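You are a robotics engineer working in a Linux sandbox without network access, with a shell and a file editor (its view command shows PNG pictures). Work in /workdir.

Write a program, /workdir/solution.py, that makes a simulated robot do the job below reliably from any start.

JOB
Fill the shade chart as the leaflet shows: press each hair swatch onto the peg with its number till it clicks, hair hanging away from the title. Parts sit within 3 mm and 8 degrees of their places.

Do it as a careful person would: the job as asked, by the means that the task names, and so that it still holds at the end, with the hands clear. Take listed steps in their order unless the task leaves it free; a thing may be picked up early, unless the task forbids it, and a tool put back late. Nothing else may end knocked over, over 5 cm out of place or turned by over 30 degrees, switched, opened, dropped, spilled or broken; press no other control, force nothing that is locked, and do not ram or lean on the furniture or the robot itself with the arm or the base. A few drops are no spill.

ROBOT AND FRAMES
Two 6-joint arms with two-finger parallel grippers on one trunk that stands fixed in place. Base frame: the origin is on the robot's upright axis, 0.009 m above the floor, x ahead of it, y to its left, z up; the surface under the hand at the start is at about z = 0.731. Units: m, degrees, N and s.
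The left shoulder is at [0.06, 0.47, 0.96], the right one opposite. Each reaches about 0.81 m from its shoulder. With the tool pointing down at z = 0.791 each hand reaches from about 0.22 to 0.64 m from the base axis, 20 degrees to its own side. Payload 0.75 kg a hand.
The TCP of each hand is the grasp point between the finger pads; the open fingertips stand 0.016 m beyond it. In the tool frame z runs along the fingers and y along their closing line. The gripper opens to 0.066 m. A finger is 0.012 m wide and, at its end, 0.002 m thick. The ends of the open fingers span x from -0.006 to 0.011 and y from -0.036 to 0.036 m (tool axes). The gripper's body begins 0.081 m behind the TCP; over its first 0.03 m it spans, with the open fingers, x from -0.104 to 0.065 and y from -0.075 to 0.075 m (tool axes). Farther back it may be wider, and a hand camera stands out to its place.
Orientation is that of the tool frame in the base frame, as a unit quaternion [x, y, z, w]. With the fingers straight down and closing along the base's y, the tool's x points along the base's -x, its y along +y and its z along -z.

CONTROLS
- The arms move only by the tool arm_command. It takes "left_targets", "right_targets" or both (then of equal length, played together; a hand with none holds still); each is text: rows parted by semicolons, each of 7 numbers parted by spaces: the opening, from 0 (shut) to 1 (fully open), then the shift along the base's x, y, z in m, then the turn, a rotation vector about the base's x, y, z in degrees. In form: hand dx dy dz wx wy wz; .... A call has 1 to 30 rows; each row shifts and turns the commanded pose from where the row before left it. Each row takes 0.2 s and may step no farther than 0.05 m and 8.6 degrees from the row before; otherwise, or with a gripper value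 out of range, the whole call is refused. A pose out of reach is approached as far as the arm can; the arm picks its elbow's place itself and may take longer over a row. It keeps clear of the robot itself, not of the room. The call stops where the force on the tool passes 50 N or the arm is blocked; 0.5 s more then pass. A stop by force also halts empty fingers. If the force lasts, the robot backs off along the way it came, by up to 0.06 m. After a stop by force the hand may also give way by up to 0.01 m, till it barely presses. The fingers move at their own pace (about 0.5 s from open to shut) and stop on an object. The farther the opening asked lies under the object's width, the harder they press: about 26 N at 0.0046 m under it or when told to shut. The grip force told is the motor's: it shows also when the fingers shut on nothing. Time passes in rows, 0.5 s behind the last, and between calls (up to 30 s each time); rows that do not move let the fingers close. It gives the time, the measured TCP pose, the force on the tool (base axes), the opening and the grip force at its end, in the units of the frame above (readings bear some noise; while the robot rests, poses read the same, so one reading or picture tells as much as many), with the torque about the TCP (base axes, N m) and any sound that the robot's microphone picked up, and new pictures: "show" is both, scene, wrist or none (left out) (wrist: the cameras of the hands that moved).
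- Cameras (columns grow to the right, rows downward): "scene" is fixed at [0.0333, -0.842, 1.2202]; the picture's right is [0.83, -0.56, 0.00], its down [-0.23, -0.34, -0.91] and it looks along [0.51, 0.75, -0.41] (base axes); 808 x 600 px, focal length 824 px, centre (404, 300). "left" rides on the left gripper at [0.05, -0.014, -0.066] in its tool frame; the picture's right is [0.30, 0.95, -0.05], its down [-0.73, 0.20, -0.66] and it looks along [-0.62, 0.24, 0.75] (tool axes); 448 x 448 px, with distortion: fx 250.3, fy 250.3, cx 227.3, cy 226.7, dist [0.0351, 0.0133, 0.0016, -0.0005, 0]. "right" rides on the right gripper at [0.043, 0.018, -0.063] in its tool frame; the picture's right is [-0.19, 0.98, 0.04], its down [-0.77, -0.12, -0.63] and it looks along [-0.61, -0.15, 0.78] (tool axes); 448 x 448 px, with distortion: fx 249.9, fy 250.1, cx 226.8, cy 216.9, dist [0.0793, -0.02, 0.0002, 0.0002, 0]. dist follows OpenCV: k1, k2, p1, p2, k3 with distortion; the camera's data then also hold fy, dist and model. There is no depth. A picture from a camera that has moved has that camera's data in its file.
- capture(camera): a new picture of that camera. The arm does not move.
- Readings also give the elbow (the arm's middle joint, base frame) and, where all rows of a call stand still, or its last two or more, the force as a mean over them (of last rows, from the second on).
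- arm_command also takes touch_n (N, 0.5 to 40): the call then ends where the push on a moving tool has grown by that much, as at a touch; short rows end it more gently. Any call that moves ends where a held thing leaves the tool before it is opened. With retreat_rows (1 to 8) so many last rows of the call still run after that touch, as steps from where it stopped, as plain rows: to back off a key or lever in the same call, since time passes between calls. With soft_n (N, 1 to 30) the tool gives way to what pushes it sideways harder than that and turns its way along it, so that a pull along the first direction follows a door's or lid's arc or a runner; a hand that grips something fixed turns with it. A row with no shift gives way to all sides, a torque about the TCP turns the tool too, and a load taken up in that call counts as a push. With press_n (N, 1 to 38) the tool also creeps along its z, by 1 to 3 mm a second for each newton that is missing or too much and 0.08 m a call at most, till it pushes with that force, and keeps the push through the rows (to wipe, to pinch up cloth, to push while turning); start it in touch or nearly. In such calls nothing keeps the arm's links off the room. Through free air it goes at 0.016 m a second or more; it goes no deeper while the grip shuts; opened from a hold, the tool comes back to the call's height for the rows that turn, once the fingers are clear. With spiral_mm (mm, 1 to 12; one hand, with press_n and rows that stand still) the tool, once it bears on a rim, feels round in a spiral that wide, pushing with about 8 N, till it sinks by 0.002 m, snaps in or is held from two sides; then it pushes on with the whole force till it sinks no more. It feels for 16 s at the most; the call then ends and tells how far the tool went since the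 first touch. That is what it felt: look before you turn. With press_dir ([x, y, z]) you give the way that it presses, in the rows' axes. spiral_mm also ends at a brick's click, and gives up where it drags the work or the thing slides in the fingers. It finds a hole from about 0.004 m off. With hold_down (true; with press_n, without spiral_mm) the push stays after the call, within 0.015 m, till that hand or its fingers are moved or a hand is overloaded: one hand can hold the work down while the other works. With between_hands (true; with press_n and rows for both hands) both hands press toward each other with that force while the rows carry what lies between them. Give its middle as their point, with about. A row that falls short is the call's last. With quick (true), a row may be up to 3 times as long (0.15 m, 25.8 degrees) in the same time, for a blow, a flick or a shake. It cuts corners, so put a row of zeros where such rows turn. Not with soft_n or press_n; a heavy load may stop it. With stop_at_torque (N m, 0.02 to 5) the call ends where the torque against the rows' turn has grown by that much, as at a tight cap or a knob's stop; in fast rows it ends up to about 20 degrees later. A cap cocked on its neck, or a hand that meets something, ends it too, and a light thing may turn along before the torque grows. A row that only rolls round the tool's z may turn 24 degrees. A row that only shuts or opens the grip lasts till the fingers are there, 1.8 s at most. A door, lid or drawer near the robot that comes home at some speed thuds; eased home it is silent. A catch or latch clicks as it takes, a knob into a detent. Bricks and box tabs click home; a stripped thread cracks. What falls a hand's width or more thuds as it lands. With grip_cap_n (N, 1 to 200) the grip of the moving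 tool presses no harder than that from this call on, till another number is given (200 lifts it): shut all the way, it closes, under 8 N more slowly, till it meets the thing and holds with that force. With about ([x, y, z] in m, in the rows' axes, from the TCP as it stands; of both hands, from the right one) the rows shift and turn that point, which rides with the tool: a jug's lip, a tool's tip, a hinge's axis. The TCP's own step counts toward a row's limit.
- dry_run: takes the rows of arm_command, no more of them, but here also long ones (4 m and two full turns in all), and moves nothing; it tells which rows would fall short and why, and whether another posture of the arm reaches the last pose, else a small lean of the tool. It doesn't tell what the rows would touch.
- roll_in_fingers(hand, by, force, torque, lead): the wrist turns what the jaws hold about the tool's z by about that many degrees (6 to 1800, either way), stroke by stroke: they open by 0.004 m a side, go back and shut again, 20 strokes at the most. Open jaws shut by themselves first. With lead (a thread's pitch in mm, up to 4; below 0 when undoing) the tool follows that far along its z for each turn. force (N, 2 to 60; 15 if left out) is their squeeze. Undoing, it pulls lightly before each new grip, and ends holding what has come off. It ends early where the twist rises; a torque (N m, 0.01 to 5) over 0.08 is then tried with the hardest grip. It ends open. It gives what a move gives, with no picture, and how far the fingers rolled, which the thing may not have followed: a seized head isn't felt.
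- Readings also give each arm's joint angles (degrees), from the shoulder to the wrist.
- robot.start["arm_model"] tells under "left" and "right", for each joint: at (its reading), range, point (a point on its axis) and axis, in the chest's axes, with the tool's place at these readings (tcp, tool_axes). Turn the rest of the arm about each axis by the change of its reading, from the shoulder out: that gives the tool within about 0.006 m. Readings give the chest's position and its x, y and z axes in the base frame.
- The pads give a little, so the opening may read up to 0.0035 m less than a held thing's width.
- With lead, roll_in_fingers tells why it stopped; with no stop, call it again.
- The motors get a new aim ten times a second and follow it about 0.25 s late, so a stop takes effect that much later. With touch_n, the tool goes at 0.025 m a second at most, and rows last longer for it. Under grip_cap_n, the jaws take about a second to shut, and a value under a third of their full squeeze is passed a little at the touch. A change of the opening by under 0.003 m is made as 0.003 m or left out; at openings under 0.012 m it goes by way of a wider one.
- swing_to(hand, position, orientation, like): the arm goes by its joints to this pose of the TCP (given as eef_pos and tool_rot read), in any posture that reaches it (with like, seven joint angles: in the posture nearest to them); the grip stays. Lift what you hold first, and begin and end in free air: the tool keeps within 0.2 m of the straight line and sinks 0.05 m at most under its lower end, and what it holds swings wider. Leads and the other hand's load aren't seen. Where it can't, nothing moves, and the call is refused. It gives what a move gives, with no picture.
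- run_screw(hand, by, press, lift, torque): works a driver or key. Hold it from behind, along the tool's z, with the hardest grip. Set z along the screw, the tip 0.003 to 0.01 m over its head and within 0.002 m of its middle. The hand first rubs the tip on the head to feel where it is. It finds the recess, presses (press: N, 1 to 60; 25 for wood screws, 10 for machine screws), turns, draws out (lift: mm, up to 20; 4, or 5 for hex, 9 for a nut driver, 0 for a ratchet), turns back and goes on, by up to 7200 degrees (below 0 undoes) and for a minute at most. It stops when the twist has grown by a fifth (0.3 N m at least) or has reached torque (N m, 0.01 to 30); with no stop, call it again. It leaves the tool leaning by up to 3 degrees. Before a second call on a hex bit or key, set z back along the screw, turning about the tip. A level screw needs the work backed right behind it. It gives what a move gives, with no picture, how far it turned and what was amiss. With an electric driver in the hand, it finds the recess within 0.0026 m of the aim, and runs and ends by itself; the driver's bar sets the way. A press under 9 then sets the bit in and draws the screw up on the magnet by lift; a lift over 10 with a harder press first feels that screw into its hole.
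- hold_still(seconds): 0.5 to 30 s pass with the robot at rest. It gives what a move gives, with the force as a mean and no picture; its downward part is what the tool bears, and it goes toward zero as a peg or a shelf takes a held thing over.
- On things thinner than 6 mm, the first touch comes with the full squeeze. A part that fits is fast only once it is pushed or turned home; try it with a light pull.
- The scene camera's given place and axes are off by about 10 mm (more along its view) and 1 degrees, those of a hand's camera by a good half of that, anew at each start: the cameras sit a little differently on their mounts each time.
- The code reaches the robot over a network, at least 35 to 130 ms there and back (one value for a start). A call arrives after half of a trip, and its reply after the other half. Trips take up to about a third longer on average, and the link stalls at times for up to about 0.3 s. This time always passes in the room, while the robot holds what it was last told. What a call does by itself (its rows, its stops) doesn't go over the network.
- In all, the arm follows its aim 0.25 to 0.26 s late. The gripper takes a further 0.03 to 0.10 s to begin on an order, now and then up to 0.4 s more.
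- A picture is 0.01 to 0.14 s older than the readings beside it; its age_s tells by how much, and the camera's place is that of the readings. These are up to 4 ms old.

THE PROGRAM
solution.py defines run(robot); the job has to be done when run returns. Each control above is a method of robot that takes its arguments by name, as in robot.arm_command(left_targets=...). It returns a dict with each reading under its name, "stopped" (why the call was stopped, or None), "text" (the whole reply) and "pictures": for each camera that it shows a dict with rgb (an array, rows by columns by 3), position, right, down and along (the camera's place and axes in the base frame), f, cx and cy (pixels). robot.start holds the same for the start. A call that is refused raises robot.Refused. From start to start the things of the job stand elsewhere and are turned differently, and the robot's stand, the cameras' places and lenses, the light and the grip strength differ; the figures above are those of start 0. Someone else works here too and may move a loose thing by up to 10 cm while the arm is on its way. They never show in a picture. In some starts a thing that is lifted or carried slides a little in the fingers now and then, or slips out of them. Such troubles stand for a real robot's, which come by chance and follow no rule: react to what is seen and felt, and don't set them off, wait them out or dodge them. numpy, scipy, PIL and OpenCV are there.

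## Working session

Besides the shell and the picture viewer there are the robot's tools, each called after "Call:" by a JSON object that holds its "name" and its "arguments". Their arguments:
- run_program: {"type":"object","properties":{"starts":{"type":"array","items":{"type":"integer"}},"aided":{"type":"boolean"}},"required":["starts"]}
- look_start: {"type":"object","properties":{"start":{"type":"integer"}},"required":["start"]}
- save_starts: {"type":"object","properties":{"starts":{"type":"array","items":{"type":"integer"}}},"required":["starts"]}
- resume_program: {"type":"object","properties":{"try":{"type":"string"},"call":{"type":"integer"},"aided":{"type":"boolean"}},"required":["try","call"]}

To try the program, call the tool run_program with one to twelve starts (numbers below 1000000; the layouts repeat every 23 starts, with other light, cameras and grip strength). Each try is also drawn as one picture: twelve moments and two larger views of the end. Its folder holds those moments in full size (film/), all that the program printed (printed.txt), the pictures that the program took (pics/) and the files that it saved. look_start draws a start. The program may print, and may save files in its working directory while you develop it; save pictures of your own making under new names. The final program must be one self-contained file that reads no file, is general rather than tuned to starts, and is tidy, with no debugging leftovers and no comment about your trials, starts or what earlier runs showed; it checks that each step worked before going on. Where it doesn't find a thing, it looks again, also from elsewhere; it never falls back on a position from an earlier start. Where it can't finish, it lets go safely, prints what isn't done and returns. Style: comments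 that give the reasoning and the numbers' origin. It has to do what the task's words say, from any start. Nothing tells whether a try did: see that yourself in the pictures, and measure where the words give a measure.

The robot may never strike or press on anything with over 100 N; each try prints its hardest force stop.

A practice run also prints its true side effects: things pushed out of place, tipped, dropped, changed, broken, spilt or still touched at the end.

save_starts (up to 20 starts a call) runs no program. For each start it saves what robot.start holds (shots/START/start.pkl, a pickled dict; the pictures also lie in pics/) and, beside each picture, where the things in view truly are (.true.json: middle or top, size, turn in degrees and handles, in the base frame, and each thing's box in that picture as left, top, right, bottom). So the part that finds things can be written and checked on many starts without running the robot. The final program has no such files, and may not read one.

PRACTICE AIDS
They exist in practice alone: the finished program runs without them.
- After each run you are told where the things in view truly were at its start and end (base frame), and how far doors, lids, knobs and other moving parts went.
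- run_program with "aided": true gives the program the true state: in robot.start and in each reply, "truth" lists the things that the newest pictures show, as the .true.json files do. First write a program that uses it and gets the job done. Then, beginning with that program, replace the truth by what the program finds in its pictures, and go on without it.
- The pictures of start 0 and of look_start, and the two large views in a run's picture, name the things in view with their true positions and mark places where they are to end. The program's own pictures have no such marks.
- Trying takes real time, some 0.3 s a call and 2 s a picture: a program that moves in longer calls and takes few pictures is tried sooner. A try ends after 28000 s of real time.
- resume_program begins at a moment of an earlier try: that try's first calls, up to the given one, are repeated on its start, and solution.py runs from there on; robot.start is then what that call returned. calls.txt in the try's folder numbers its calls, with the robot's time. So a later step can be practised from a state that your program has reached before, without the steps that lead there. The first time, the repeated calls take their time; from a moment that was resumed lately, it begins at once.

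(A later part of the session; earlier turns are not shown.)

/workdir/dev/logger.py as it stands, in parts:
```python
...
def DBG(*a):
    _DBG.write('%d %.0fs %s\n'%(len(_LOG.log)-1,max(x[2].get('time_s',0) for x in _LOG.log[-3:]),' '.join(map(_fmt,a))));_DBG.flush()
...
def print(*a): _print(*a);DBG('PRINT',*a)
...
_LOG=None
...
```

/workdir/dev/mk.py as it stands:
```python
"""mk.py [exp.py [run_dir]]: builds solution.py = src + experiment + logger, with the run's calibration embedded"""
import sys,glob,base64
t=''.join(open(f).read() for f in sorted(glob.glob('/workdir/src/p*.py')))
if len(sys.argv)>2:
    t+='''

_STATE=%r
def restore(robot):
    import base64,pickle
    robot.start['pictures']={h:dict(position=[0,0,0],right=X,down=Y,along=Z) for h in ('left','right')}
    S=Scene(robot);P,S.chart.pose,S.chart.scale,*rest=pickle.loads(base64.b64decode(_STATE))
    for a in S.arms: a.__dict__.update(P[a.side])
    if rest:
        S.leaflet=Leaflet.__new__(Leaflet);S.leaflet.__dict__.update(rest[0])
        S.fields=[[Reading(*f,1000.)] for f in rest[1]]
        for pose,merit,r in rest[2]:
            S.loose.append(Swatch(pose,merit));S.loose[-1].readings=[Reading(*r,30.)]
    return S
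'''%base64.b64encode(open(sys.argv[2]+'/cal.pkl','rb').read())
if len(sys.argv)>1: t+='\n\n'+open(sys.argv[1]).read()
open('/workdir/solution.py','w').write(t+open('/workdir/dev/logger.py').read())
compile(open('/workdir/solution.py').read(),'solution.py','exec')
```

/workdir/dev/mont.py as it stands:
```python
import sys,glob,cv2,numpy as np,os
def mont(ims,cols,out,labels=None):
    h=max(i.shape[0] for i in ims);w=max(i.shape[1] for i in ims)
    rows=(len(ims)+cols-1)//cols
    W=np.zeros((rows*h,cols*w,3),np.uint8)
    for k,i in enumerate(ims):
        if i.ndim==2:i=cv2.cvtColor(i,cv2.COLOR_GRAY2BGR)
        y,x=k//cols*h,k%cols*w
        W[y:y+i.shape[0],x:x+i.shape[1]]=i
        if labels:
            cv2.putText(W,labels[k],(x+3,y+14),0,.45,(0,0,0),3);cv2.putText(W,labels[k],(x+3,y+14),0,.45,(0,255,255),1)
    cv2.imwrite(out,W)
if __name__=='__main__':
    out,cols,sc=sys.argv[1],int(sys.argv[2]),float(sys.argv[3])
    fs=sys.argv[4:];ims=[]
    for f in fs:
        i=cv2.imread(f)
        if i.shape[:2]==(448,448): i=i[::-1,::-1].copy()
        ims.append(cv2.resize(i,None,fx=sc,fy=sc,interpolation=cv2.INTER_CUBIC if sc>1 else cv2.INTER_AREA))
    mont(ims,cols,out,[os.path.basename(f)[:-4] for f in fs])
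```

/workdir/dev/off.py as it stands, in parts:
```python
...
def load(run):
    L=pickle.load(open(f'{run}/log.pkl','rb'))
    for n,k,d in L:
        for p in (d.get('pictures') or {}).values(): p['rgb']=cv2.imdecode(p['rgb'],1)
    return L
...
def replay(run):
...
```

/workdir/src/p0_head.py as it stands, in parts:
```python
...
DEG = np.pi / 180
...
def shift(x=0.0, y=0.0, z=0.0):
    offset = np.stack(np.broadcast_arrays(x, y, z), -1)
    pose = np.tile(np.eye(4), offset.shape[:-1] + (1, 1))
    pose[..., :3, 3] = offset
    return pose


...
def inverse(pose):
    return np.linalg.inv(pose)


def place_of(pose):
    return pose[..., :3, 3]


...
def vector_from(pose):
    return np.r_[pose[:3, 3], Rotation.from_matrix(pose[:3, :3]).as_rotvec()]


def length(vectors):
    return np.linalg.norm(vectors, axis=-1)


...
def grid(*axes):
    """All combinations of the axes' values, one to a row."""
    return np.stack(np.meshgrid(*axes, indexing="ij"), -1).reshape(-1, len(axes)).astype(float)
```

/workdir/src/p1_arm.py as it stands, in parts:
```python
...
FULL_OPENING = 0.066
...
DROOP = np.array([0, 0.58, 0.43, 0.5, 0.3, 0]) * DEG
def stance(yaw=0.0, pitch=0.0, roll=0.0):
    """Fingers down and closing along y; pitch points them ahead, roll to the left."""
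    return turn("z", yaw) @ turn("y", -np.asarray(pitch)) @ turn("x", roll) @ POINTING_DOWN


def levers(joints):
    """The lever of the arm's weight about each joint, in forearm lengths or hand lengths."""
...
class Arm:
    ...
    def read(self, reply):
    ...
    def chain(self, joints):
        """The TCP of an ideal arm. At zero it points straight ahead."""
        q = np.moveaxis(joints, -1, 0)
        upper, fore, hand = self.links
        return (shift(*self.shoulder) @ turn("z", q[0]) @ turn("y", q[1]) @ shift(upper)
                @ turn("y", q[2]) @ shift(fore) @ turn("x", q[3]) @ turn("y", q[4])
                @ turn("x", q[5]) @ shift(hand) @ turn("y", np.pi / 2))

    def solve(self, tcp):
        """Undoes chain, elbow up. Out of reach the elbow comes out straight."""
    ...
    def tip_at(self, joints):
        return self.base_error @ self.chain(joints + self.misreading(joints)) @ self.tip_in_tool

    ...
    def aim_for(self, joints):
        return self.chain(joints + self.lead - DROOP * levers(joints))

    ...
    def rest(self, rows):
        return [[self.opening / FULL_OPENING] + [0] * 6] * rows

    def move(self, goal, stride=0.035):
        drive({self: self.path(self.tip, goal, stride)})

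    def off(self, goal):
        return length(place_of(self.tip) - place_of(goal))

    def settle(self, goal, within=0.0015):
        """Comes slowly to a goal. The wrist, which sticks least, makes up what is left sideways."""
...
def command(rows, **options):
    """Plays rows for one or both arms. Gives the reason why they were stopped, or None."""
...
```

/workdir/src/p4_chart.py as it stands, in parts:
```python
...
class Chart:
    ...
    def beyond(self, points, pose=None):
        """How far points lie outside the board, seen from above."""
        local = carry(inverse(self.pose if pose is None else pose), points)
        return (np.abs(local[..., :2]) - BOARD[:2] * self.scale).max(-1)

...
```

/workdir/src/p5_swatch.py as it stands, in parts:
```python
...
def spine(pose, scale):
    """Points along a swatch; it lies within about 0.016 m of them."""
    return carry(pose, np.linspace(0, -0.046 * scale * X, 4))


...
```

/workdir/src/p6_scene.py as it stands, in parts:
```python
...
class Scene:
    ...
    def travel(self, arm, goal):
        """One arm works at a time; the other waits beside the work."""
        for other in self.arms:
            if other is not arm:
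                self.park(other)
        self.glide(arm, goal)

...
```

```bash
cd /workdir && cat dev/f4.py; for r in 011_start1 012_start4 012_start2 012_start6 012_start0; do echo $r; grep -B2 -E "pressed" runs/$r/dbg.txt | grep -E "pressed|snap|settle" | cut -c1-200 | sed -e 's/: it sank and bears again, or is held from two sides; the co/SANK/' | awk '{if ($3=="settle") s=$0; else if ($0 ~ /snap/) n="SNAP"; else {print $0, n; n=""}}' ; done
```

```text
exec(open('/workdir/dev/off.py').read())
run,cal=sys.argv[1],sys.argv[2]
L=pickle.load(open(glob.glob(f'/workdir/runs/{run}/log.pkl')[0],'rb'));r=FakeRobot();r.start=L[0][2];r.start['pictures']={h:dict(position=[0,0,0],right=X,down=Y,along=Z) for h in ('left','right')}
P=pickle.load(open(glob.glob(f'/workdir/runs/{cal}/cal.pkl')[0],'rb'))[0];A={h:Arm(r,h) for h in P}
for h in P:A[h].__dict__.update(P[h])
R=[tuple(map(int,x.split('-'))) for x in sys.argv[3:]]
np.set_printoptions(precision=2)
for i,(n,k,d) in enumerate(L):
  for h,a in A.items():
    if h+'_targets' not in k: continue
    aim=a.tcp.copy();j0=a.joints;t0=a.tip
    rows=k[h+'_targets'].split(';')
    for row in rows:
        v=np.array(row.split(),float);aim[:3,3]+=v[1:4];aim[:3,:3]=Rotation.from_rotvec(v[4:]*DEG).as_matrix()@aim[:3,:3]
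    a.read(d);q=a.solve(aim)
    if any(lo<=i<=hi for lo,hi in R): print(i,h[0],'%2d'%len(rows),'q',(a.joints/DEG)[[1,2]].round(),'daim',((q-j0)/DEG)[:5],'dq',((a.joints-j0)/DEG)[:5],'tip',(place_of(a.tip)*1000).round(1),d[h+'_wrist_force'],(d['stopped'] or '')[:30])
011_start1
39 150s    pressed [ 0.5 -0.4 -0.2 -1.5 -2.9  0.2] stopped in row 10 (left hand)SANKmmanded pose is now the measured one ['the left tool went si SNAP
79 220s    pressed [-0.3 -0.7  0.4 -0.8 -0.2 -0.2] stopped in row 10 (left hand)SANKmmanded pose is now the measured one ['the left tool went si SNAP
103 256s    pressed [ 1.4 -0.4 -0.8  0.  -0.1  0.3] stopped in row 10 (left hand)SANKmmanded pose is now the measured one ['the left tool went s SNAP
133 302s    pressed [ 0.8 -0.3 -1.1  0.1 -1.1  0.3] stopped in row 10 (right hand)SANKmmanded pose is now the measured one ['the right tool went SNAP
012_start4
112 226s    pressed [ 0.9 -0.5  0.6 -0.  -0.2 -0.3]  it sank and bears again, or is held from two sides; the com [': [0.0005, -0.0005, -0.0008]'] SNAP
149 294s    pressed [ 1.2 -2.1  1.1  0.2 -0.7 -0.1]  it sank and bears again, or is held from two sides; the com ['h: [0.0013, -0.0018, -0.001]'] SNAP
166 325s    pressed [ 3.3 -3.5  1.5 -0.8 -1.6 -0.6]  it sank and bears again, or is held from two sides; the com ['h: [0.0022, -0.003, -0.0015]'] SNAP
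187 360s    pressed [ 1.2  0.4  0.2 -1.   0.1  0.2] SANK ['ch: [0.001, 0.0008, -0.0009]'] SNAP
225 421s    pressed [-2.6  1.6  0.5 -0.3 -1.  -0.3]  it sank and bears again, or is held from two sides; the com [': [-0.0046, 0.0036, -0.0065]'] SNAP
245 456s    pressed [ 0.6  0.2  1.1  0.3 -0.1 -0.3] SANK ['ouch: [0.0002, 0.0, -0.0009]'] SNAP
265 509s    pressed [ 2.3 -6.3  7.4 -2.7 -1.5 -2. ]  ['ouch: [-0.0016, 0.0007, 0.0]'] 
277 538s    pressed [ 3.8 -5.6  6.5 -2.  -1.8 -1.1]  ['st touch: [0.0, 0.0003, 0.0]'] 
297 573s    pressed [ 0.7 -0.2  0.  -0.9 -0.2 -0.2] SANK [': [-0.0001, 0.0005, -0.0007]'] SNAP
331 631s    pressed [ 0.5  0.4 -0.4  0.5  0.1 -0. ] SANK [' [-0.0001, -0.0001, -0.0009]'] SNAP
382 743s    pressed [ 2.4 -1.2 -0.5  1.  -0.1  0.4]  it sank and bears again, or is held from two sides; the com ['h: [0.001, -0.0011, -0.0012]'] SNAP
416 795s    pressed [ 0.7 -1.8  1.3 -1.   0.8  0.6]  it sank and bears again, or is held from two sides; the com ['h: [0.0004, -0.001, -0.0003]'] SNAP
438 830s    pressed [ 3.7 -3.6  0.4 -1.8 -3.4 -0. ]  it sank and bears again, or is held from two sides; the com [': [0.0016, -0.0026, -0.0014]'] SNAP
461 872s    pressed [ 0.6 -0.   0.2  0.2 -0.  -0.1] SANK [' [-0.0002, -0.0002, -0.0008]'] SNAP
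012_start2
157 292s    pressed [ 2.2 -1.5 -0.4 -0.9 -0.6 -0.4]  it sank and bears again, or is held from two sides; the com [': [0.0006, -0.0004, -0.0067]'] SNAP
179 337s    pressed [ 0.9 -0.6  1.3 -1.3 -1.8  0.1]  [': [-0.0005, 0.0005, -0.0001]'] 
181 354s    pressed [-0.6  0.7  1.4 -0.7 -0.9 -1. ]  ['h: [-0.0002, 0.0003, 0.0001]'] 
202 396s    pressed [ 0.4 -1.3  2.6 -2.1 -0.6 -0.1]  [': [-0.0004, 0.0002, -0.0001]'] 
204 413s    pressed [-1.1 -0.1  2.7 -2.  -1.  -1.3]  [': [-0.0005, 0.0006, -0.0001]'] 
235 469s    pressed [-0.5 -0.5  2.8 -1.2 -1.8 -0.6]  [': [-0.0011, 0.0009, -0.0001]'] 
237 486s    pressed [-1.  -0.5  2.8 -1.8 -1.8 -0.8]  [': [-0.0005, 0.0003, -0.0001]'] 
256 526s    pressed [ 0.2 -1.2  3.1 -1.6 -1.6 -0.9]  [': [-0.0005, 0.0004, -0.0002]'] 
352 823s    pressed [ 7.1  8.6  8.3  1.4 -2.1 -0.7]  ['h: [0.0001, 0.0032, -0.0001]'] 
364 840s    pressed [ 3.9  4.4  0.1  0.6 -0.1  0.6] SANK ['ch: [0.0034, 0.004, -0.0012]'] SNAP
402 917s    pressed [ 0.6  0.6  0.4  0.3 -0.2  0.4] SANK ['h: [0.0005, 0.0002, -0.0013]'] SNAP
504 1224s    pressed [-2.5  0.7  0.3 -0.8 -0.9 -0. ]  it sank and bears again, or is held from two sides; the com [': [-0.0045, 0.0021, -0.0074]'] SNAP
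527 1275s    pressed [ 1.6 -1.3  1.9 -0.9 -1.   0.9]  [': [0.0003, -0.0006, -0.0001]'] 
529 1292s    pressed [ 0.8 -0.4  2.1 -0.2 -0.6 -0.2]  ['ouch: [0.0003, -0.0004, 0.0]'] 
548 1332s    pressed [ 0.4  0.1  1.5 -1.  -0.5 -0.6]  ['ouch: [-0.0003, 0.0005, 0.0]'] 
550 1349s    pressed [-0.3  0.4  1.5 -1.  -0.5 -1. ]  [': [-0.0003, 0.0003, -0.0001]'] 
570 1390s    pressed [ 0.8 -1.3  2.  -1.6 -1.1 -1.3]  [': [-0.0002, 0.0002, -0.0001]'] 
572 1407s    pressed [-0.1 -0.1  2.3 -1.7 -1.9 -1. ]  ['ouch: [-0.0001, 0.0001, 0.0]'] 
584 1440s    pressed [ 0.   1.1 -1.4 -0.3 -0.6  1.4]  [': [-0.0001, 0.0001, -0.0005]'] 
586 1457s    pressed [ 0.2 -0.3  1.  -0.6 -1.6 -0. ]  ['ouch: [-0.0002, 0.0001, 0.0]'] 
606 1499s    pressed [ 0.6 -0.2  1.6 -1.7 -0.7 -0.5]  [': [-0.0004, 0.0002, -0.0004]'] 
608 1517s    pressed [-0.   0.5  1.7 -1.9 -0.8 -0.9]  ['h: [-0.0002, 0.0002, 0.0001]'] 
630 1555s    pressed [ 2.6 -3.5  0.7 -0.6  0.  -0.3]  it sank and bears again, or is held from two sides; the com [': [0.0021, -0.0027, -0.0013]'] SNAP
649 1586s    pressed [ 0.8 -0.3  0.5 -0.7 -0.8 -0.2]  it sank and bears again, or is held from two sides; the com [' [-0.0002, -0.0001, -0.0012]'] SNAP
682 1642s    pressed [ 0.5 -0.1  0.   0.  -0.4 -0.2] SANK ['uch: [0.0, -0.0003, -0.0011]'] SNAP
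755 1809s    pressed [ 0.9 -0.3  1.  -0.6 -0.4 -1.3]  ['uch: [-0.0002, 0.0, -0.0001]'] 
757 1826s    pressed [ 0.5 -0.2  1.  -0.7 -1.  -1.1]  ['t touch: [-0.0003, 0.0, 0.0]'] 
777 1868s    pressed [-0.6 -0.5  2.9 -1.9 -2.3  0.2]  [': [-0.0015, 0.0006, -0.0004]'] 
779 1886s    pressed [-1.9  0.4  2.8 -1.4 -1.1  0.6]  ['ouch: [-0.0012, 0.0004, 0.0]'] 
800 1915s    pressed [-0.  -0.3  1.2  0.2  1.  -0.1]  it sank and bears again, or is held from two sides; the com [': [0.0017, -0.0011, -0.0078]'] SNAP
837 1989s    pressed [ 2.  -1.5 -0.3 -1.5 -1.6 -0.5]  it sank and bears again, or is held from two sides; the com [': [0.0008, -0.0006, -0.0014]'] SNAP
857 2036s    pressed [ 0.7 -0.3  1.8 -0.3 -0.1 -0.8]  ['t touch: [0.0, 0.0, -0.0001]'] 
859 2053s    pressed [ 0.4  0.1  2.2 -1.6 -0.6 -0.4]  [': [-0.0003, 0.0003, -0.0001]'] 
876 2100s    pressed [ 0.2  2.8  0.3  1.7 -1.5 -0.1]  ['ch: [0.0001, 0.0002, 0.0003]'] 
878 2117s    pressed [-0.9  0.4  2.   1.   0.3  0.6]  [': [-0.0001, 0.0003, -0.0001]'] 
893 2152s    pressed [ 0.6 -0.2 -1.1  1.  -1.2 -0.6]  [' [-0.0002, -0.0005, -0.0007]'] 
895 2169s    pressed [-0.6  0.8  0.7  0.5  2.2 -1.1]  ['touch: [0.0004, 0.0004, 0.0]'] 
908 2202s    pressed [ 0.8  1.6 -0.8  0.8 -1.4 -1.4]  ['h: [0.0005, 0.0007, -0.0007]'] 
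910 2220s    pressed [-0.2  0.9  0.6  0.9  2.3 -1.3]  ['touch: [0.0001, 0.0005, 0.0]'] 
923 2252s    pressed [ 0.8  0.2 -0.8  2.  -2.   1.4]  [': [0.0001, -0.0004, -0.0008]'] 
925 2269s    pressed [-1.   0.4  1.3  0.4  1.   2.2]  ['ouch: [0.0, 0.0002, -0.0001]'] 
938 2302s    pressed [ 0.1 -0.6 -0.3  0.9 -1.2  1.4]  [' [-0.0002, -0.0006, -0.0002]'] 
940 2319s    pressed [-0.5  0.1  1.1  0.5  0.   1.3]  ['h: [0.0003, 0.0003, -0.0003]'] 
953 2352s    pressed [ 1.3  1.2 -1.1  0.  -0.6 -0.8]  ['ch: [0.0009, 0.001, -0.0008]'] 
955 2369s    pressed [-0.   0.4  1.5  2.4 -0.5 -0. ]  [': [-0.0002, -0.0002, 0.0001]'] 
995 2438s    pressed [ 1.1  0.8  0.1  0.9 -0.4  0. ] SANK [': [-0.0001, 0.0001, -0.0058]'] SNAP
1006 2470s    pressed [ 1.2  1.  -0.4  0.  -0.6 -0.3]  ['h: [0.0007, 0.0007, -0.0005]'] 
1008 2488s    pressed [-0.3  1.3  1.3  0.7  0.5  1.8]  ['ouch: [0.0, 0.0006, -0.0001]'] 
1036 2557s    pressed [ 0.5 -2.1  1.7  0.1 -0.   0.3]  it sank and bears again, or is held from two sides; the com [' [-0.0003, -0.0006, -0.0069]'] SNAP
012_start6
109 224s    pressed [ 0.5  0.1 -0.6 -0.8 -1.2 -0.2]  it sank and bears again, or is held from two sides; the com [': [-0.0003, 0.0004, -0.0057]'] SNAP
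129 255s    pressed [ 2.3 -2.9  0.7 -1.  -1.6 -0.7]  it sank and bears again, or is held from two sides; the com [': [0.0013, -0.0017, -0.0059]'] SNAP
154 309s    pressed [ 6.4  8.6  8.5  2.  -1.9 -0.5]  ['ch: [0.0013, 0.0033, 0.0002]'] 
164 335s    pressed [ 0.3 -0.4  2.1  0.6 -1.1 -0.4]  ['uch: [0.0, -0.0007, -0.0001]'] 
187 380s    pressed [ 4.7  4.8  7.8  0.6 -1.6  0.4]  ['ch: [0.001, 0.0008, -0.0001]'] 
197 393s    pressed [ 2.4  2.   0.3  0.5 -0.4  0.4] SANK ['h: [0.0015, 0.0014, -0.0056]'] SNAP
465 817s    pressed [ 0.  -0.2  0.2 -0.3 -0.4 -0.4]  it sank and bears again, or is held from two sides; the com [': [-0.0002, 0.0002, -0.0046]'] SNAP
511 900s    pressed [ 1.9 -1.4  0.6 -0.4 -0.8 -0.4]  it sank and bears again, or is held from two sides; the com [': [0.0005, -0.0013, -0.0055]'] SNAP
532 947s    pressed [ 0.7 -0.2  2.1  0.1 -0.5 -0.7]  ['uch: [-0.0002, 0.0, -0.0001]'] 
534 964s    pressed [ 0.6 -0.6  2.2 -1.5 -1.6  0.4]  ['h: [-0.0001, 0.0002, 0.0001]'] 
557 1014s    pressed [ 1.5  0.3  1.5  1.1 -1.2  0.3]  [': [0.0002, -0.0001, -0.0002]'] 
559 1031s    pressed [ 0.4 -0.4  1.4 -0.4  0.6  0. ]  ['h: [0.0002, 0.0005, -0.0001]'] 
575 1060s    pressed [ 0.7 -0.4 -2.4 -0.1  0.3 -0.4] SANK ['ch: [0.0002, 0.0003, -0.002]'] SNAP
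606 1125s    pressed [ 0.8  0.2  1.5 -0.1  0.2 -0.3]  ['touch: [0.0002, 0.0002, 0.0]'] 
608 1142s    pressed [-1.   1.3  1.6 -0.5 -0.5 -3.1]  ['ouch: [-0.0015, 0.0005, 0.0]'] 
727 1532s    pressed [ 0.6 -0.6  1.4 -0.6 -0.8 -0.6]  ['t touch: [-0.0005, 0.0, 0.0]'] 
729 1550s    pressed [ 0.3 -0.2  1.4 -0.7 -1.3 -0.3]  ['ouch: [-0.0001, 0.0001, 0.0]'] 
741 1582s    pressed [ 0.1 -0.1 -0.2 -0.6 -1.   0.7]  [': [-0.0001, 0.0001, -0.0001]'] 
743 1593s    pressed [ 0.7 -0.4 -0.9 -0.4 -2.2  0.6]  it sank and bears again, or is held from two sides; the com ['t touch: [0.0, 0.0, -0.0017]'] SNAP
766 1640s    pressed [ 0.8  0.2  2.4 -2.4 -1.5 -2.6]  [': [-0.0003, 0.0016, -0.0001]'] 
768 1658s    pressed [-0.4  3.8  2.2 -1.7 -0.9 -3.1]  ['ouch: [-0.0006, 0.0036, 0.0]'] 
837 1826s    pressed [ 0.  -0.5  2.3 -1.2 -0.9  0.4]  ['ouch: [0.0, 0.0003, -0.0001]'] 
839 1843s    pressed [-0.3 -0.6  2.1 -0.8 -0.8 -2.4]  [' [-0.0001, -0.0003, -0.0001]'] 
854 1885s    pressed [ 0.9 -0.3  1.7  0.2 -1.3  0.2]  [' [-0.0001, -0.0004, -0.0004]'] 
856 1902s    pressed [ 0.4  0.6  2.1  2.  -2.8 -0.9]  [': [-0.0001, -0.0002, 0.0002]'] 
868 1935s    pressed [ 1.5  1.   1.3  0.  -0.9 -0.3]  ['h: [0.0004, 0.0002, -0.0007]'] 
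870 1952s    pressed [ 1.   1.5  1.5  0.3 -1.8  2.2]  ['ch: [0.0002, 0.0011, 0.0001]'] 
896 1994s    pressed [ 0.4 -1.1  0.1 -0.4 -0.8  1.6] SANK [' [-0.0002, -0.0008, -0.0019]'] SNAP
930 2055s    pressed [ 1.7  1.   0.6 -0.5 -1.4 -2.1]  ['h: [-0.001, 0.0004, -0.0003]'] 
932 2067s    pressed [-6.8  1.1  1.4  2.5 -1.8 -0.6]  [': [-0.0084, -0.0003, 0.0004]'] 
012_start0
244 437s    pressed [-1.2 -0.7  2.2  0.4 -2.3 -1.3]  ['uch: [-0.0021, -0.0013, 0.0]'] 
246 449s    pressed [-8.9 -2.6  2.4  1.6 -1.8 -0. ]  ['uch: [-0.0086, -0.0033, 0.0]'] 
1067 1694s    pressed [ 0.2 -0.2 -0.4  0.3  0.1 -0.4]  it sank and bears again, or is held from two sides; the com [': [0.0004, -0.0015, -0.0066]'] SNAP
1089 1743s    pressed [ 0.8  0.6  1.6 -0.1 -0.2  0.5]  ['h: [0.0002, 0.0002, -0.0001]'] 
1091 1760s    pressed [-4.9  0.8  2.   0.7 -1.7 -2.5]  ['h: [-0.0058, 0.0002, 0.0002]'] 
```

```bash
cd /workdir && cat > dev/k1.py <<'E'
exec(open('/workdir/dev/off.py').read())
def jac(a,q):
    T=a.chain(q);J=np.zeros((6,6))
    for j in range(6):
        d=q.copy();d[j]+=1e-6;U=a.chain(d);J[:3,j]=(U[:3,3]-T[:3,3])/1e-6;J[3:,j]=vector_from(U@inverse(T))[3:]/1e-6
    return J
for run in sys.argv[1:]:
  S=replay(run);L=S.log
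  for a in S.arms:
    h=a.side;aim=None;D=[]
    for i,(n,k,d) in enumerate(L):
        if h+'_targets' not in k: continue
        a.read(d)
        if aim is not None:
          for row in k[h+'_targets'].split(';'):
            v=np.array(row.split(),float);aim[:3,3]+=v[1:4];aim[:3,:3]=Rotation.from_rotvec(v[4:]*DEG).as_matrix()@aim[:3,:3]
        if d['stopped']: aim=a.tcp.copy();continue
        if 'press_n' in k: aim=None
        if aim is None: continue
        tau=jac(a,a.joints).T@np.r_[d[h+'_wrist_force'],d[h+'_moment']]
        D.append(np.r_[a.solve(aim)-a.joints,tau,levers(a.joints)])
    D=np.array(D)
    if len(D)<20: continue
    print(run,h,len(D))
    for j in range(6):
        A=np.c_[D[:,j],D[:,12+j],np.ones(len(D))];c=np.linalg.lstsq(A,D[:,6+j],rcond=None)[0]
        print('  ',j,c,'res %.3f'%(D[:,6+j]-A@c).std(),'sd tau %.3f'%D[:,6+j].std(),'sd dq %.3f'%(D[:,j].std()/DEG))
E
python3 dev/k1.py 012_start4 012_start6; python3 - <<'E'
exec(open('/workdir/dev/off.py').read())
S=replay('012_start4')
for i in (111,112,113,265,266): print(i,S.log[i][1].keys(),S.log[i][2]['text'],'\n')
E
```

```text
012_start4 left 109
   0 [ 5.02  0.   -0.01] res 0.553 sd tau 0.554 sd dq 0.310
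   1 [-25.67  -0.36   0.33] res 1.633 sd tau 1.730 sd dq 1.306
   2 [-7.23  1.4  -1.08] res 2.378 sd tau 2.398 sd dq 2.239
   3 [-0.86 -0.03  0.03] res 0.163 sd tau 0.163 sd dq 0.787
   4 [-1.96  0.25  0.09] res 1.803 sd tau 1.806 sd dq 2.358
   5 [0.13 0.   0.  ] res 0.036 sd tau 0.036 sd dq 0.893
012_start4 right 93
   0 [-5.27  0.    0.04] res 0.350 sd tau 0.351 sd dq 0.338
   1 [-41.9   -0.2    0.14] res 1.519 sd tau 1.692 sd dq 1.051
   2 [-13.71   3.2   -2.27] res 2.182 sd tau 2.237 sd dq 1.651
   3 [ 0.41  0.96 -0.  ] res 0.126 sd tau 0.138 sd dq 0.599
   4 [-2.47  1.29  0.09] res 1.491 sd tau 1.495 sd dq 1.921
   5 [-0.13  0.   -0.01] res 0.044 sd tau 0.044 sd dq 0.637
012_start6 left 101
   0 [-14.93   0.    -0.08] res 0.375 sd tau 0.378 sd dq 0.197
   1 [-44.35  -0.58   1.37] res 1.366 sd tau 1.538 sd dq 0.930
   2 [-76.43   0.44   0.59] res 2.142 sd tau 2.298 sd dq 0.623
   3 [-1.64  0.45  0.04] res 0.150 sd tau 0.162 sd dq 0.951
   4 [-5.41  0.48  0.49] res 1.647 sd tau 1.650 sd dq 0.856
   5 [-0.06  0.    0.01] res 0.041 sd tau 0.041 sd dq 0.893
012_start6 right 285
   0 [-7.59  0.   -0.1 ] res 0.342 sd tau 0.345 sd dq 0.338
   1 [-59.33  -0.61   1.88] res 1.047 sd tau 1.394 sd dq 0.922
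   2 [-51.23   1.89  -0.86] res 1.648 sd tau 1.781 sd dq 0.685
   3 [-1.49  0.08  0.02] res 0.116 sd tau 0.118 sd dq 0.789
   4 [12.43 -1.03  0.69] res 1.294 sd tau 1.314 sd dq 1.070
   5 [0.62 0.   0.01] res 0.047 sd tau 0.048 sd dq 0.882
111 dict_keys(['left_targets']) time_s: 223.2
left_eef_pos: [0.4622, 0.101, 0.7769]
left_tool_rot: [-0.002, 0.999, -0.029, -0.031]
left_wrist_force: [2.0, -1.3, 3.8]
left_moment: [0.1, 0.27, -0.02]
left_grip_width: 0.0214
left_finger_force: 33.0
left_joint angles: [40.8, 52.1, 0.0, 61.8, 5.2, 66.8, 38.9]
left_elbow: [0.267, 0.292, 1.0972]
right_eef_pos: [0.302, -0.4646, 0.9223]
right_tool_rot: [0.043, 0.999, 0.003, 0.005]
right_wrist_force: [7.9, 0.6, -1.2]
right_moment: [0.08, -0.23, -0.02]
right_grip_width: 0.0344
right_finger_force: 0.0
right_joint angles: [1.0, -15.7, 0.0, 134.1, 0.4, 61.0, 5.6]
right_elbow: [0.0359, -0.47, 1.2649]
left joints allow a turn about the tool's z of: [210.0, -130.0]
chest position: [0.0002, -0.0, 0.9601]
chest axes: [[1.0, 0.0, 0.0], [0.0, 1.0, 0.0], [0.0, 0.0, 1.0]] 

112 dict_keys(['press_n', 'spiral_mm', 'press_dir', 'left_targets']) time_s: 226.0
left_eef_pos: [0.4629, 0.1005, 0.767]
left_tool_rot: [-0.002, 0.999, -0.03, -0.027]
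left_wrist_force: [7.1, -6.4, 2.4]
left_mean force: [-3.3, 3.2, 10.9]
left_moment: [0.14, -0.11, 0.04]
left_grip_width: 0.0214
left_finger_force: 32.9
left_joint angles: [40.8, 52.9, 0.0, 62.2, 5.1, 65.1, 38.9]
left_elbow: [0.2681, 0.2901, 1.0929]
right_eef_pos: [0.302, -0.4646, 0.9223]
right_tool_rot: [0.043, 0.999, 0.003, 0.005]
right_wrist_force: [1.4, -0.1, 1.1]
right_mean force: [7.86, 0.52, -1.43]
right_moment: [0.07, 0.07, -0.01]
right_grip_width: 0.0344
right_finger_force: 0.1
right_joint angles: [1.0, -15.7, 0.0, 134.1, 0.4, 61.0, 5.6]
right_elbow: [0.0359, -0.47, 1.2649]
left joints allow a turn about the tool's z of: [210.0, -130.0]
the left tool went since the first touch: [0.0005, -0.0005, -0.0008]
chest position: [0.0001, -0.0, 0.9601]
chest axes: [[1.0, 0.0, 0.0002], [0.0, 1.0, 0.0], [-0.0002, 0.0, 1.0]]
heard: snap
stopped in row 10 (left hand): it sank and bears again, or is held from two sides; the commanded pose is now the measured one 

113 dict_keys(['left_targets']) time_s: 227.1
left_eef_pos: [0.4629, 0.1005, 0.767]
left_tool_rot: [-0.002, 0.999, -0.03, -0.027]
left_wrist_force: [8.2, -6.4, 3.0]
left_mean force: [7.96, -7.08, 2.63]
left_moment: [0.18, -0.02, -0.05]
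left_grip_width: 0.0214
left_finger_force: 32.9
left_joint angles: [40.9, 52.9, 0.0, 62.2, 5.1, 65.1, 38.9]
left_elbow: [0.2681, 0.2901, 1.0929]
right_eef_pos: [0.302, -0.4646, 0.9223]
right_tool_rot: [0.043, 0.999, 0.003, 0.005]
right_wrist_force: [1.6, -0.5, 0.5]
right_mean force: [1.82, -0.46, 0.51]
right_moment: [0.06, 0.11, -0.01]
right_grip_width: 0.0344
right_finger_force: 0.0
right_joint angles: [1.0, -15.7, 0.0, 134.1, 0.4, 61.0, 5.6]
right_elbow: [0.0359, -0.47, 1.2649]
left joints allow a turn about the tool's z of: [210.0, -130.0]
chest position: [0.0001, -0.0, 0.9601]
chest axes: [[1.0, 0.0, 0.0001], [0.0, 1.0, 0.0], [-0.0001, 0.0, 1.0]] 

265 dict_keys(['press_n', 'spiral_mm', 'press_dir', 'left_targets']) time_s: 509.3
left_eef_pos: [0.3835, -0.0392, 0.775]
left_tool_rot: [0.996, -0.008, 0.08, 0.048]
left_wrist_force: [-7.4, 12.5, 13.8]
left_mean force: [2.24, -3.4, 9.99]
left_moment: [0.05, -0.25, -0.04]
left_grip_width: 0.0214
left_finger_force: 33.0
left_joint angles: [59.2, 58.1, 0.0, 50.8, -5.7, 61.7, -119.5]
left_elbow: [0.2062, 0.2239, 1.0681]
right_eef_pos: [0.3016, -0.4621, 0.9204]
right_tool_rot: [0.048, 0.999, 0.005, 0.005]
right_wrist_force: [8.3, 0.6, -1.5]
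right_mean force: [7.66, 0.55, -1.05]
right_moment: [-0.05, -0.1, 0.06]
right_grip_width: 0.0659
right_finger_force: 0.0
right_joint angles: [1.4, -15.5, 0.0, 134.4, 0.7, 60.6, 6.5]
right_elbow: [0.037, -0.4709, 1.2649]
left joints allow a turn about the tool's z of: [50.0, -290.0]
the left tool went since the first touch: [-0.0016, 0.0007, 0.0]
chest position: [-0.0, 0.0001, 0.9601]
chest axes: [[1.0, 0.0, 0.0002], [0.0, 1.0, -0.0001], [-0.0002, 0.0001, 1.0]] 

266 dict_keys(['camera']) taken 
```

```bash
cd /workdir && cat > dev/k1.py <<'E'
exec(open('/workdir/dev/off.py').read())
def jac(a,q):
    T=a.chain(q);J=np.zeros((6,6))
    for j in range(6):
        d=q.copy();d[j]+=1e-6;U=a.chain(d);J[:3,j]=(U[:3,3]-T[:3,3])/1e-6;J[3:,j]=vector_from(U@inverse(T))[3:]/1e-6
    return J
for run in sys.argv[1:]:
  S=replay(run);L=S.log
  for a in S.arms:
    h=a.side;last=None;D=[]
    for i,(n,k,d) in enumerate(L):
        if h+'_eef_pos' not in d: continue
        aim=a.tcp.copy();q0=a.joints
        a.read(d)
        tau=jac(a,a.joints).T@np.r_[d[h+'_wrist_force'],d[h+'_moment']]
        if h+'_targets' in k and not d['stopped'] and 'press_n' not in k and last is not None and abs(a.joints-q0).max()<4*DEG:
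          for row in k[h+'_targets'].split(';'):
            v=np.array(row.split(),float);aim[:3,3]+=v[1:4];aim[:3,:3]=Rotation.from_rotvec(v[4:]*DEG).as_matrix()@aim[:3,:3]
          D.append(np.r_[a.solve(aim)-a.joints,tau-last])
        last=tau
    D=np.array(D)
    if len(D)<20: continue
    print(run,h,len(D))
    for j in range(6):
        A=np.c_[D[:,j]];c=np.linalg.lstsq(A,D[:,6+j],rcond=None)[0]
        print('  ',j,c,'res %.3f'%(D[:,6+j]-A@c).std(),'sd tau %.3f'%D[:,6+j].std(),'sd dq %.3f'%(D[:,j].std()/DEG),'inv',1/np.linalg.lstsq(D[:,6+j:7+j],D[:,j],rcond=None)[0])
E
python3 dev/k1.py 012_start2 012_start6; ls runs
```

```text
012_start2 left 290
   0 [-12.59] res 0.459 sd tau 0.459 sd dq 0.126 inv [-3471.85]
   1 [-79.4] res 1.780 sd tau 2.123 sd dq 0.839 inv [-264.09]
   2 [-192.53] res 2.232 sd tau 2.743 sd dq 0.474 inv [-571.01]
   3 [-12.19] res 0.166 sd tau 0.172 sd dq 0.218 inv [-168.25]
   4 [-0.66] res 1.804 sd tau 1.804 sd dq 0.361 inv [-125365.82]
   5 [-0.34] res 0.062 sd tau 0.062 sd dq 0.274 inv [-492.01]
012_start2 right 158
   0 [22.92] res 0.677 sd tau 0.679 sd dq 0.113 inv [5123.19]
   1 [-40.63] res 1.889 sd tau 1.999 sd dq 0.929 inv [-373.86]
   2 [-149.21] res 2.660 sd tau 3.026 sd dq 0.549 inv [-666.74]
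   3 [-14.17] res 0.199 sd tau 0.204 sd dq 0.185 inv [-280.32]
   4 [-87.37] res 2.247 sd tau 2.309 sd dq 0.355 inv [-1570.81]
   5 [-2.06] res 0.050 sd tau 0.050 sd dq 0.240 inv [-70.56]
012_start6 left 234
   0 [-37.5] res 0.438 sd tau 0.447 sd dq 0.133 inv [-1000.88]
   1 [-69.7] res 1.957 sd tau 2.203 sd dq 0.827 inv [-331.09]
   2 [-254.14] res 2.329 sd tau 3.038 sd dq 0.436 inv [-629.48]
   3 [-9.95] res 0.179 sd tau 0.182 sd dq 0.189 inv [-307.6]
   4 [-54.49] res 2.093 sd tau 2.114 sd dq 0.323 inv [-2592.1]
   5 [-2.54] res 0.056 sd tau 0.057 sd dq 0.257 inv [-64.66]
012_start6 right 431
   0 [11.39] res 0.673 sd tau 0.674 sd dq 0.140 inv [6716.3]
   1 [-65.41] res 1.887 sd tau 2.091 sd dq 0.793 inv [-344.79]
   2 [-169.43] res 2.465 sd tau 2.755 sd dq 0.418 inv [-847.76]
   3 [-7.89] res 0.202 sd tau 0.204 sd dq 0.201 inv [-429.27]
   4 [-100.02] res 1.970 sd tau 2.049 sd dq 0.336 inv [-1250.07]
   5 [-0.66] res 0.057 sd tau 0.057 sd dq 0.249 inv [-259.65]
002_start0
003_start0
004_start0
005_start0
006_start1
006_start10
006_start11
006_start2
006_start23
006_start3
006_start4
006_start5
006_start6
006_start7
006_start8
006_start9
007_start1
008_start1
009_start1
010_start1
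010_start3
011_start1
012_start0
012_start2
012_start4
012_start6
```

```bash
cd /workdir && cat > dev/k1.py <<'E'
exec(open('/workdir/dev/off.py').read())
def jac(a,q):
    T=a.chain(q);J=np.zeros((6,6))
    for j in range(6):
        d=q.copy();d[j]+=1e-6;U=a.chain(d);J[:3,j]=(U[:3,3]-T[:3,3])/1e-6;J[3:,j]=vector_from(U@inverse(T))[3:]/1e-6
    return J
for run in sys.argv[1:]:
  S=replay(run);L=S.log
  for a in S.arms:
    h=a.side;last=None;D=[]
    for i,(n,k,d) in enumerate(L):
        if h+'_eef_pos' not in d: continue
        aim=a.tcp.copy();q0=a.joints
        a.read(d)
        w=np.r_[d[h+'_wrist_force'],d[h+'_moment']]
        if h+'_targets' in k and not d['stopped'] and 'press_n' not in k and last is not None and abs(a.joints-q0).max()<4*DEG:
          for row in k[h+'_targets'].split(';'):
            v=np.array(row.split(),float);aim[:3,3]+=v[1:4];aim[:3,:3]=Rotation.from_rotvec(v[4:]*DEG).as_matrix()@aim[:3,:3]
          D.append((a.solve(aim)-a.joints,w-last,jac(a,a.joints)))
        last=w
    print(run,h,len(D))
    for wt in (1e-4,.03,.1,.3,1):
        A=np.vstack([-np.linalg.pinv((J*np.r_[1,1,1,wt,wt,wt][:,None]).T,rcond=1e-3 if wt<1e-3 else 1e-9)[:3]*e for e,w,J in D]);b=np.concatenate([w[:3] for e,w,J in D])
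        c=np.linalg.lstsq(A,b,rcond=None)[0];print('  ',wt,c,(b-A@c).std(),b.std())
        if wt>.02:break
    A=np.vstack([-np.c_[np.linalg.inv(J[:3,:3].T),np.zeros((3,3))]*e for e,w,J in D]);c=np.linalg.lstsq(A,b,rcond=None)[0];print('   3x3',c,(b-A@c).std(),b.std())
E
python3 dev/k1.py 012_start2 012_start6
```

```text
012_start2 left 290
   0.0001 [ 1.60e+01  1.44e+02  3.78e+02 -5.09e+00  2.80e+02  3.33e+08] 4.156386236655443 6.180356331661839
   0.03 [  38.16   70.57   93.59  -43.19 -140.05  -16.28] 4.5004497055871715 6.180356331661839
   3x3 [14.71 98.77 95.34  0.    0.    0.  ] 4.745658024473519 6.180356331661839
012_start2 right 158
   0.0001 [ 8.18e+00  1.16e+02  3.47e+02 -7.07e+01  3.63e+02  1.85e+09] 4.584508104709342 7.3567686210824625
   0.03 [  89.99   68.83   61.67  105.04 -176.47  -58.29] 4.929265898079683 7.3567686210824625
   3x3 [ 16.23 115.    48.11   0.     0.     0.  ] 5.626436833886435 7.3567686210824625
012_start6 left 234
   0.0001 [ 3.50e+01  1.42e+02  3.99e+02  3.43e+01  2.87e+02 -4.67e+08] 4.62384309679625 7.026892385779527
   0.03 [  55.73   86.3   109.31   65.71 -156.02  -11.31] 4.683920028309404 7.026892385779527
   3x3 [ 42.5  108.41 138.56   0.     0.     0.  ] 5.153092912910776 7.026892385779527
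012_start6 right 431
   0.0001 [ 8.09e+00  1.56e+02  3.60e+02  1.29e+02  3.46e+02 -4.61e+08] 4.4773788173443005 6.898644722759365
   0.03 [  56.27   80.97   67.22  -75.   -187.09   -2.64] 4.687393921450862 6.898644722759365
   3x3 [ 17.99 116.85  65.19   0.     0.     0.  ] 5.458339372201502 6.898644722759365
```

```bash
cd /workdir && cat > dev/x2.py <<'E'
def jac(a,q):
    return ((place_of(a.tip_at(q+1e-6*np.eye(6)))-place_of(a.tip_at(q)))/1e-6).T
def run(robot):
    scene=restore(robot);chart=scene.chart
    K=np.array([200,265,300,60,150,60.])
    out=[]
    for arm,(x,y,yaw,pitch) in ((scene.arms[1],(.33,-.10,0,0)),(scene.arms[1],(.36,.02,0,20)),(scene.arms[0],(.30,.12,0,0)),(scene.arms[0],(.36,.0,-30,15))):
        # a free place on the table
        c=grid(np.arange(-.04,.041,.01),np.arange(-.04,.041,.01),[0])+[x,y,chart.table]
        d=np.min([length(c[:,None,:2]-spine(s.pose,chart.scale)[:,:2]).min(1) for s in scene.loose]+[chart.beyond(c)],0)
        p=c[np.minimum(d,.05).argmax()]
        goal=shift(*p)@stance(yaw*DEG,pitch*DEG)
        arm.opening=.02
        scene.travel(arm,shift(z=.02)@goal);arm.settle(shift(z=.004)@goal);arm.move(shift(z=-.002)@goal,.003)
        q=arm.joints;J=jac(arm,q);aim=arm.aim_for(q);q0=arm.solve(aim)
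        for F in [(0,0,10),(0,0,20),(0,0,30),(0,0,40),(6,0,40),(-6,0,40),(0,6,40),(0,-6,40),(0,0,40),(0,0,20),(0,0,0)]:
            new=arm.chain(q0-J.T@np.array(F,float)/K)
            step=np.r_[place_of(new)-place_of(aim),vector_from(new@inverse(aim))[3:]/DEG];aim=new
            st=command({arm:[[arm.opening/FULL_OPENING,*step/4]]*4+arm.rest(3)})
            r=_LOG.log[-1][2];f=r[arm.side+'_wrist_force']
            DBG(F,(place_of(aim)-place_of(arm.tcp))*1000,(place_of(arm.tip)-p)*1000,f,r[arm.side+'_moment'],(arm.solve(aim)-arm.joints)/DEG)
            out.append((arm.side,F,arm.solve(aim),arm.joints,f,r[arm.side+'_moment'],J))
            if st: break
        if not st: arm.lead=arm.solve(aim)-arm.joints+DROOP*levers(arm.joints)
        arm.move(shift(z=.03)@goal,.01)
    _pickle.dump(out,open('k.pkl','wb'))
E
python3 dev/mk.py dev/x2.py runs/012_start4; grep bearings runs/012_start4/dbg.txt
```

```text
54 81s bearings <508 -6 746 -2d> 0.927 12 [0, 1, 2, 3, 4, 5, 6, 7, 8, 9, 10, 11]
```

Call:
{"name": "resume_program", "arguments": {"try": "012_start4", "call": 54}}

```text
start 4: the program ran to its end; ended at 155 s after 41 calls; force stops 4, the hardest at 56 N; side effects: none; picture: runs/013_start4/film.png
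truly, at the start (base frame, m): hair swatch middle [0.592, -0.237, 0.74], turned 65.0 degrees; hair swatch middle [0.6, -0.323, 0.74], turned 68.0 degrees; hair swatch middle [0.433, 0.226, 0.74], turned 94.0 degrees; hair swatch middle [0.324, -0.204, 0.74], turned -107.0 degrees; hair swatch middle [0.403, -0.335, 0.74], turned -61.0 degrees; hair swatch middle [0.512, -0.253, 0.74], turned 113.0 degrees; hair swatch middle [0.404, 0.279, 0.74], turned 73.0 degrees; hair swatch middle [0.519, 0.313, 0.74], turned -73.0 degrees; hair swatch middle [0.647, 0.266, 0.74], turned -47.0 degrees; hair swatch middle [0.694, 0.184, 0.74], turned -81.0 degrees; hair swatch middle [0.561, 0.233, 0.74], turned -108.0 degrees; hair swatch middle [0.412, -0.253, 0.74], turned 69.0 degrees; shade chart middle [0.509, -0.01, 0.743], turned -92.0 degrees
truly, at the end (base frame, m): hair swatch middle [0.592, -0.237, 0.74], turned 65.0 degrees; hair swatch middle [0.6, -0.323, 0.74], turned 68.0 degrees; hair swatch middle [0.433, 0.226, 0.74], turned 94.0 degrees; hair swatch middle [0.324, -0.204, 0.74], turned -107.0 degrees; hair swatch middle [0.403, -0.335, 0.74], turned -61.0 degrees; hair swatch middle [0.512, -0.253, 0.74], turned 113.0 degrees; hair swatch middle [0.404, 0.279, 0.74], turned 73.0 degrees; hair swatch middle [0.519, 0.313, 0.74], turned -73.0 degrees; hair swatch middle [0.647, 0.266, 0.74], turned -47.0 degrees; hair swatch middle [0.694, 0.184, 0.74], turned -81.0 degrees; hair swatch middle [0.561, 0.233, 0.74], turned -108.0 degrees; hair swatch middle [0.412, -0.253, 0.74], turned 69.0 degrees; shade chart middle [0.509, -0.01, 0.743], turned -92.0 degrees
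```

```bash
cd /workdir && cut -c1-200 runs/013_start4/dbg.txt
```

```text
4 88s    settle 3 [-0.7  0.1 -0.1]
6 92s (0, 0, 10) [-3.  -5.2 -6.6] [-1.9 -1.3  0.5] [-4.2, -4.8, 24.9] [0.2, 0.13, 0.0] [-0.1  0.7  0.5  0.2 -0.1 -0. ]
7 94s (0, 0, 20) [ -6.6 -10.2 -13.6] [-1.8 -1.2  0.5] [-2.5, -2.9, 32.4] [0.09, 0.2, 0.04] [-0.1  1.6  0.9  0.2 -0.1 -0. ]
8 96s (0, 0, 30) [-10.2 -15.3 -20.3] [-1.7 -1.2  0.4] [-1.2, -0.5, 43.9] [0.16, 0.14, 0.09] [-0.1  2.5  1.2  0.1 -0.   0.1]
9 98s STOP stopped in row 4 (right hand): the force on the tool passed its limit at 56 N (the readings are from after the stop); the commanded pose is now the measured one
9 98s (0, 0, 40) [-13.5 -20.3 -27.1] [-2.  -1.3  0.6] [-0.9, -1.6, 3.2] [0.22, -0.03, -0.03] [-0.2  3.4  1.5  0.3 -0.1 -0.1]
13 104s    settle 2 [1.1 1.  1.4]
15 107s (0, 0, 10) [-2.1 -6.4 -9.3] [0.2 0.9 2.7] [-0.9, 0.2, 19.8] [-0.24, 0.16, -0.11] [-0.1  0.8  0.3  0.4  0.3  0.6]
16 109s (0, 0, 20) [ -6.4 -13.5 -21.5] [0.3 0.9 2.7] [-0.9, -2.5, 32.3] [-0.44, 0.17, -0.1] [-0.1  1.9  0.8  0.9  0.3  0.6]
17 111s (0, 0, 30) [-10.8 -20.9 -33.4] [0.4 1.  2.6] [-5.2, -6.6, 43.2] [-0.39, 0.08, 0.03] [-0.   3.1  1.3  1.2  0.5  0.7]
18 113s STOP stopped in row 5 (right hand): the force on the tool passed its limit at 51 N (the readings are from after the stop); the commanded pose is now the measured one
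18 113s (0, 0, 40) [-15.  -28.5 -45.3] [0.2 1.  2.8] [-0.6, 1.5, 5.3] [-0.16, 0.09, -0.07] [-0.1  4.2  1.8  1.7  0.5  0.6]
23 125s    settle 2 [-0.5  0.3 -1.1]
25 128s (0, 0, 10) [-3.3  5.1 -7.1] [-1.   0.3  0.5] [-1.1, 2.0, 22.4] [0.46, 0.33, -0.1] [-0.1  0.8  0.3  0.2  0.2  0. ]
26 130s (0, 0, 20) [ -6.3  10.9 -15.5] [-1.   0.2  0.4] [-1.5, 2.2, 30.9] [0.45, 0.28, -0.07] [-0.1  1.7  0.8  0.2  0.2  0. ]
27 132s (0, 0, 30) [ -9.8  17.2 -23.7] [-0.7 -0.2  0.3] [-1.0, 0.6, 40.9] [0.54, 0.34, -0.06] [-0.1  2.6  1.1  0.1  0.4  0.1]
28 134s (0, 0, 40) [-13.   23.3 -31.7] [-0.6 -0.3  0.2] [-1.7, 2.1, 49.1] [0.4, 0.24, -0.08] [-0.   3.6  1.5  0.   0.4  0.2]
29 135s STOP stopped in row 3 (left hand): the force on the tool passed its limit at 51 N (the readings are from after the stop); the commanded pose is now the measured one
29 135s (6, 0, 40) [-20.   22.9 -33.8] [-0.9 -0.3  0.8] [1.7, -1.7, 2.3] [0.23, 0.07, -0.03] [-0.7  3.8  1.7 -0.8  0.6  0.3]
34 143s    settle 3 [-1.2  0.5 -1.2]
36 146s (0, 0, 10) [-1.2  2.5 -5.9] [ 1.  -1.7  2.3] [-7.4, 15.9, 19.7] [-0.25, 0.22, -0.12] [ 0.   0.3  0.6  0.  -0.6 -0.5]
37 148s (0, 0, 20) [ -5.5  10.5 -21.1] [ 0.9 -1.8  2.2] [-1.0, 1.2, 26.4] [0.24, 0.25, -0.1] [-0.   1.6  1.  -0.2 -0.3 -0.5]
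38 150s (0, 0, 30) [ -9.9  18.7 -36. ] [ 0.9 -1.8  2.1] [-3.6, 7.5, 36.2] [0.2, 0.25, -0.06] [-0.   2.8  1.6 -0.4 -0.1 -0.5]
39 152s (0, 0, 40) [-14.8  27.5 -50.4] [ 1.1 -2.   1.9] [-0.3, 0.6, 45.8] [0.49, 0.21, -0.21] [-0.   4.1  2.2 -0.6  0.2 -0.5]
40 153s STOP stopped in row 3 (left hand): the force on the tool passed its limit at 52 N (the readings are from after the stop); the commanded pose is now the measured one
40 153s (6, 0, 40) [-24.8  24.6 -53.3] [ 0.8 -1.6  2.6] [-3.4, 8.5, 5.2] [-0.21, 0.05, -0.05] [-0.9  4.3  2.1 -1.5  0.3 -0.5]
```

```bash
cd /workdir && python3 - <<'E'
exec(open('/workdir/dev/off.py').read())
o=pickle.load(open('runs/013_start4/k.pkl','rb'))
for a,b in zip(o,o[1:]):
    if b[1][2]>a[1][2] and b[4][2]>20:
        dF=np.subtract(b[4],a[4]);J=b[6]
        print(b[0][0],b[1],'dF',dF,'dq',(b[3]-a[3])/DEG,'de',((b[2]-b[3])-(a[2]-a[3]))/DEG,'K',(-J.T@dF/((b[2]-b[3])-(a[2]-a[3]))).round())
E
```

```text
r (0, 0, 20) dF [1.7 1.9 7.5] dq [-0.    0.02 -0.04 -0.    0.02 -0.  ] de [ 0.    0.84  0.39 -0.02 -0.03  0.  ] K [ 1671.   242.   372.   -59. -1022.  -114.]
r (0, 0, 30) dF [ 1.3  2.4 11.5] dq [-0.04 -0.02  0.07  0.1  -0.15 -0.12] de [ 0.04  0.88  0.29 -0.12  0.14  0.12] K [-153.  339.  673.   37.  233.   -4.]
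r (0, 0, 20) dF [ 0.  -2.7 12.5] dq [-0.01  0.01 -0.01  0.    0.   -0.01] de [0.01 1.11 0.51 0.48 0.02 0.01] K [ 3370.   304.   255.    81. -1345.    30.]
r (0, 0, 30) dF [-4.3 -4.1 10.9] dq [-0.07 -0.03  0.06  0.16 -0.16 -0.14] de [0.07 1.15 0.43 0.33 0.18 0.14] K [-712.  219.   89.   -1. -281.    5.]
l (0, 0, 20) dF [-0.4  0.2  8.5] dq [-0.01  0.02 -0.02  0.   -0.   -0.01] de [ 0.01  0.92  0.42  0.02 -0.01  0.01] K [993. 226. 219. 170. 671.  -7.]
l (0, 0, 30) dF [ 0.5 -1.6 10. ] dq [-0.01 -0.    0.03  0.06 -0.19 -0.05] de [ 0.01  0.95  0.36 -0.04  0.18  0.05] K [916. 287. 442. -92. 107.   7.]
l (0, 0, 40) dF [-0.7  1.5  8.2] dq [-0.05 -0.    0.02  0.15 -0.08 -0.16] de [ 0.05  0.94  0.37 -0.13  0.07  0.16] K [ -28.  194.  152.   -1. -292.   -2.]
l (0, 0, 20) dF [  6.4 -14.7   6.7] dq [ 0.02 -0.03  0.1  -0.08 -0.18  0.08] de [-0.02  1.27  0.47 -0.18  0.33 -0.08] K [-1628.   337.   957.   134.   636.   -24.]
l (0, 0, 30) dF [-2.6  6.3  9.8] dq [ 0.    0.01 -0.    0.   -0.01 -0.  ] de [ 0.    1.22  0.57 -0.26  0.16  0.  ] K [-28486.    190.     44.     40.   -382.   -472.]
l (0, 0, 40) dF [ 3.3 -6.9  9.6] dq [ 0.04  0.01  0.03 -0.08 -0.12 -0.06] de [-0.04  1.22  0.55 -0.18  0.27  0.06] K [-192.  338.  596.  133.  420.   13.]
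```

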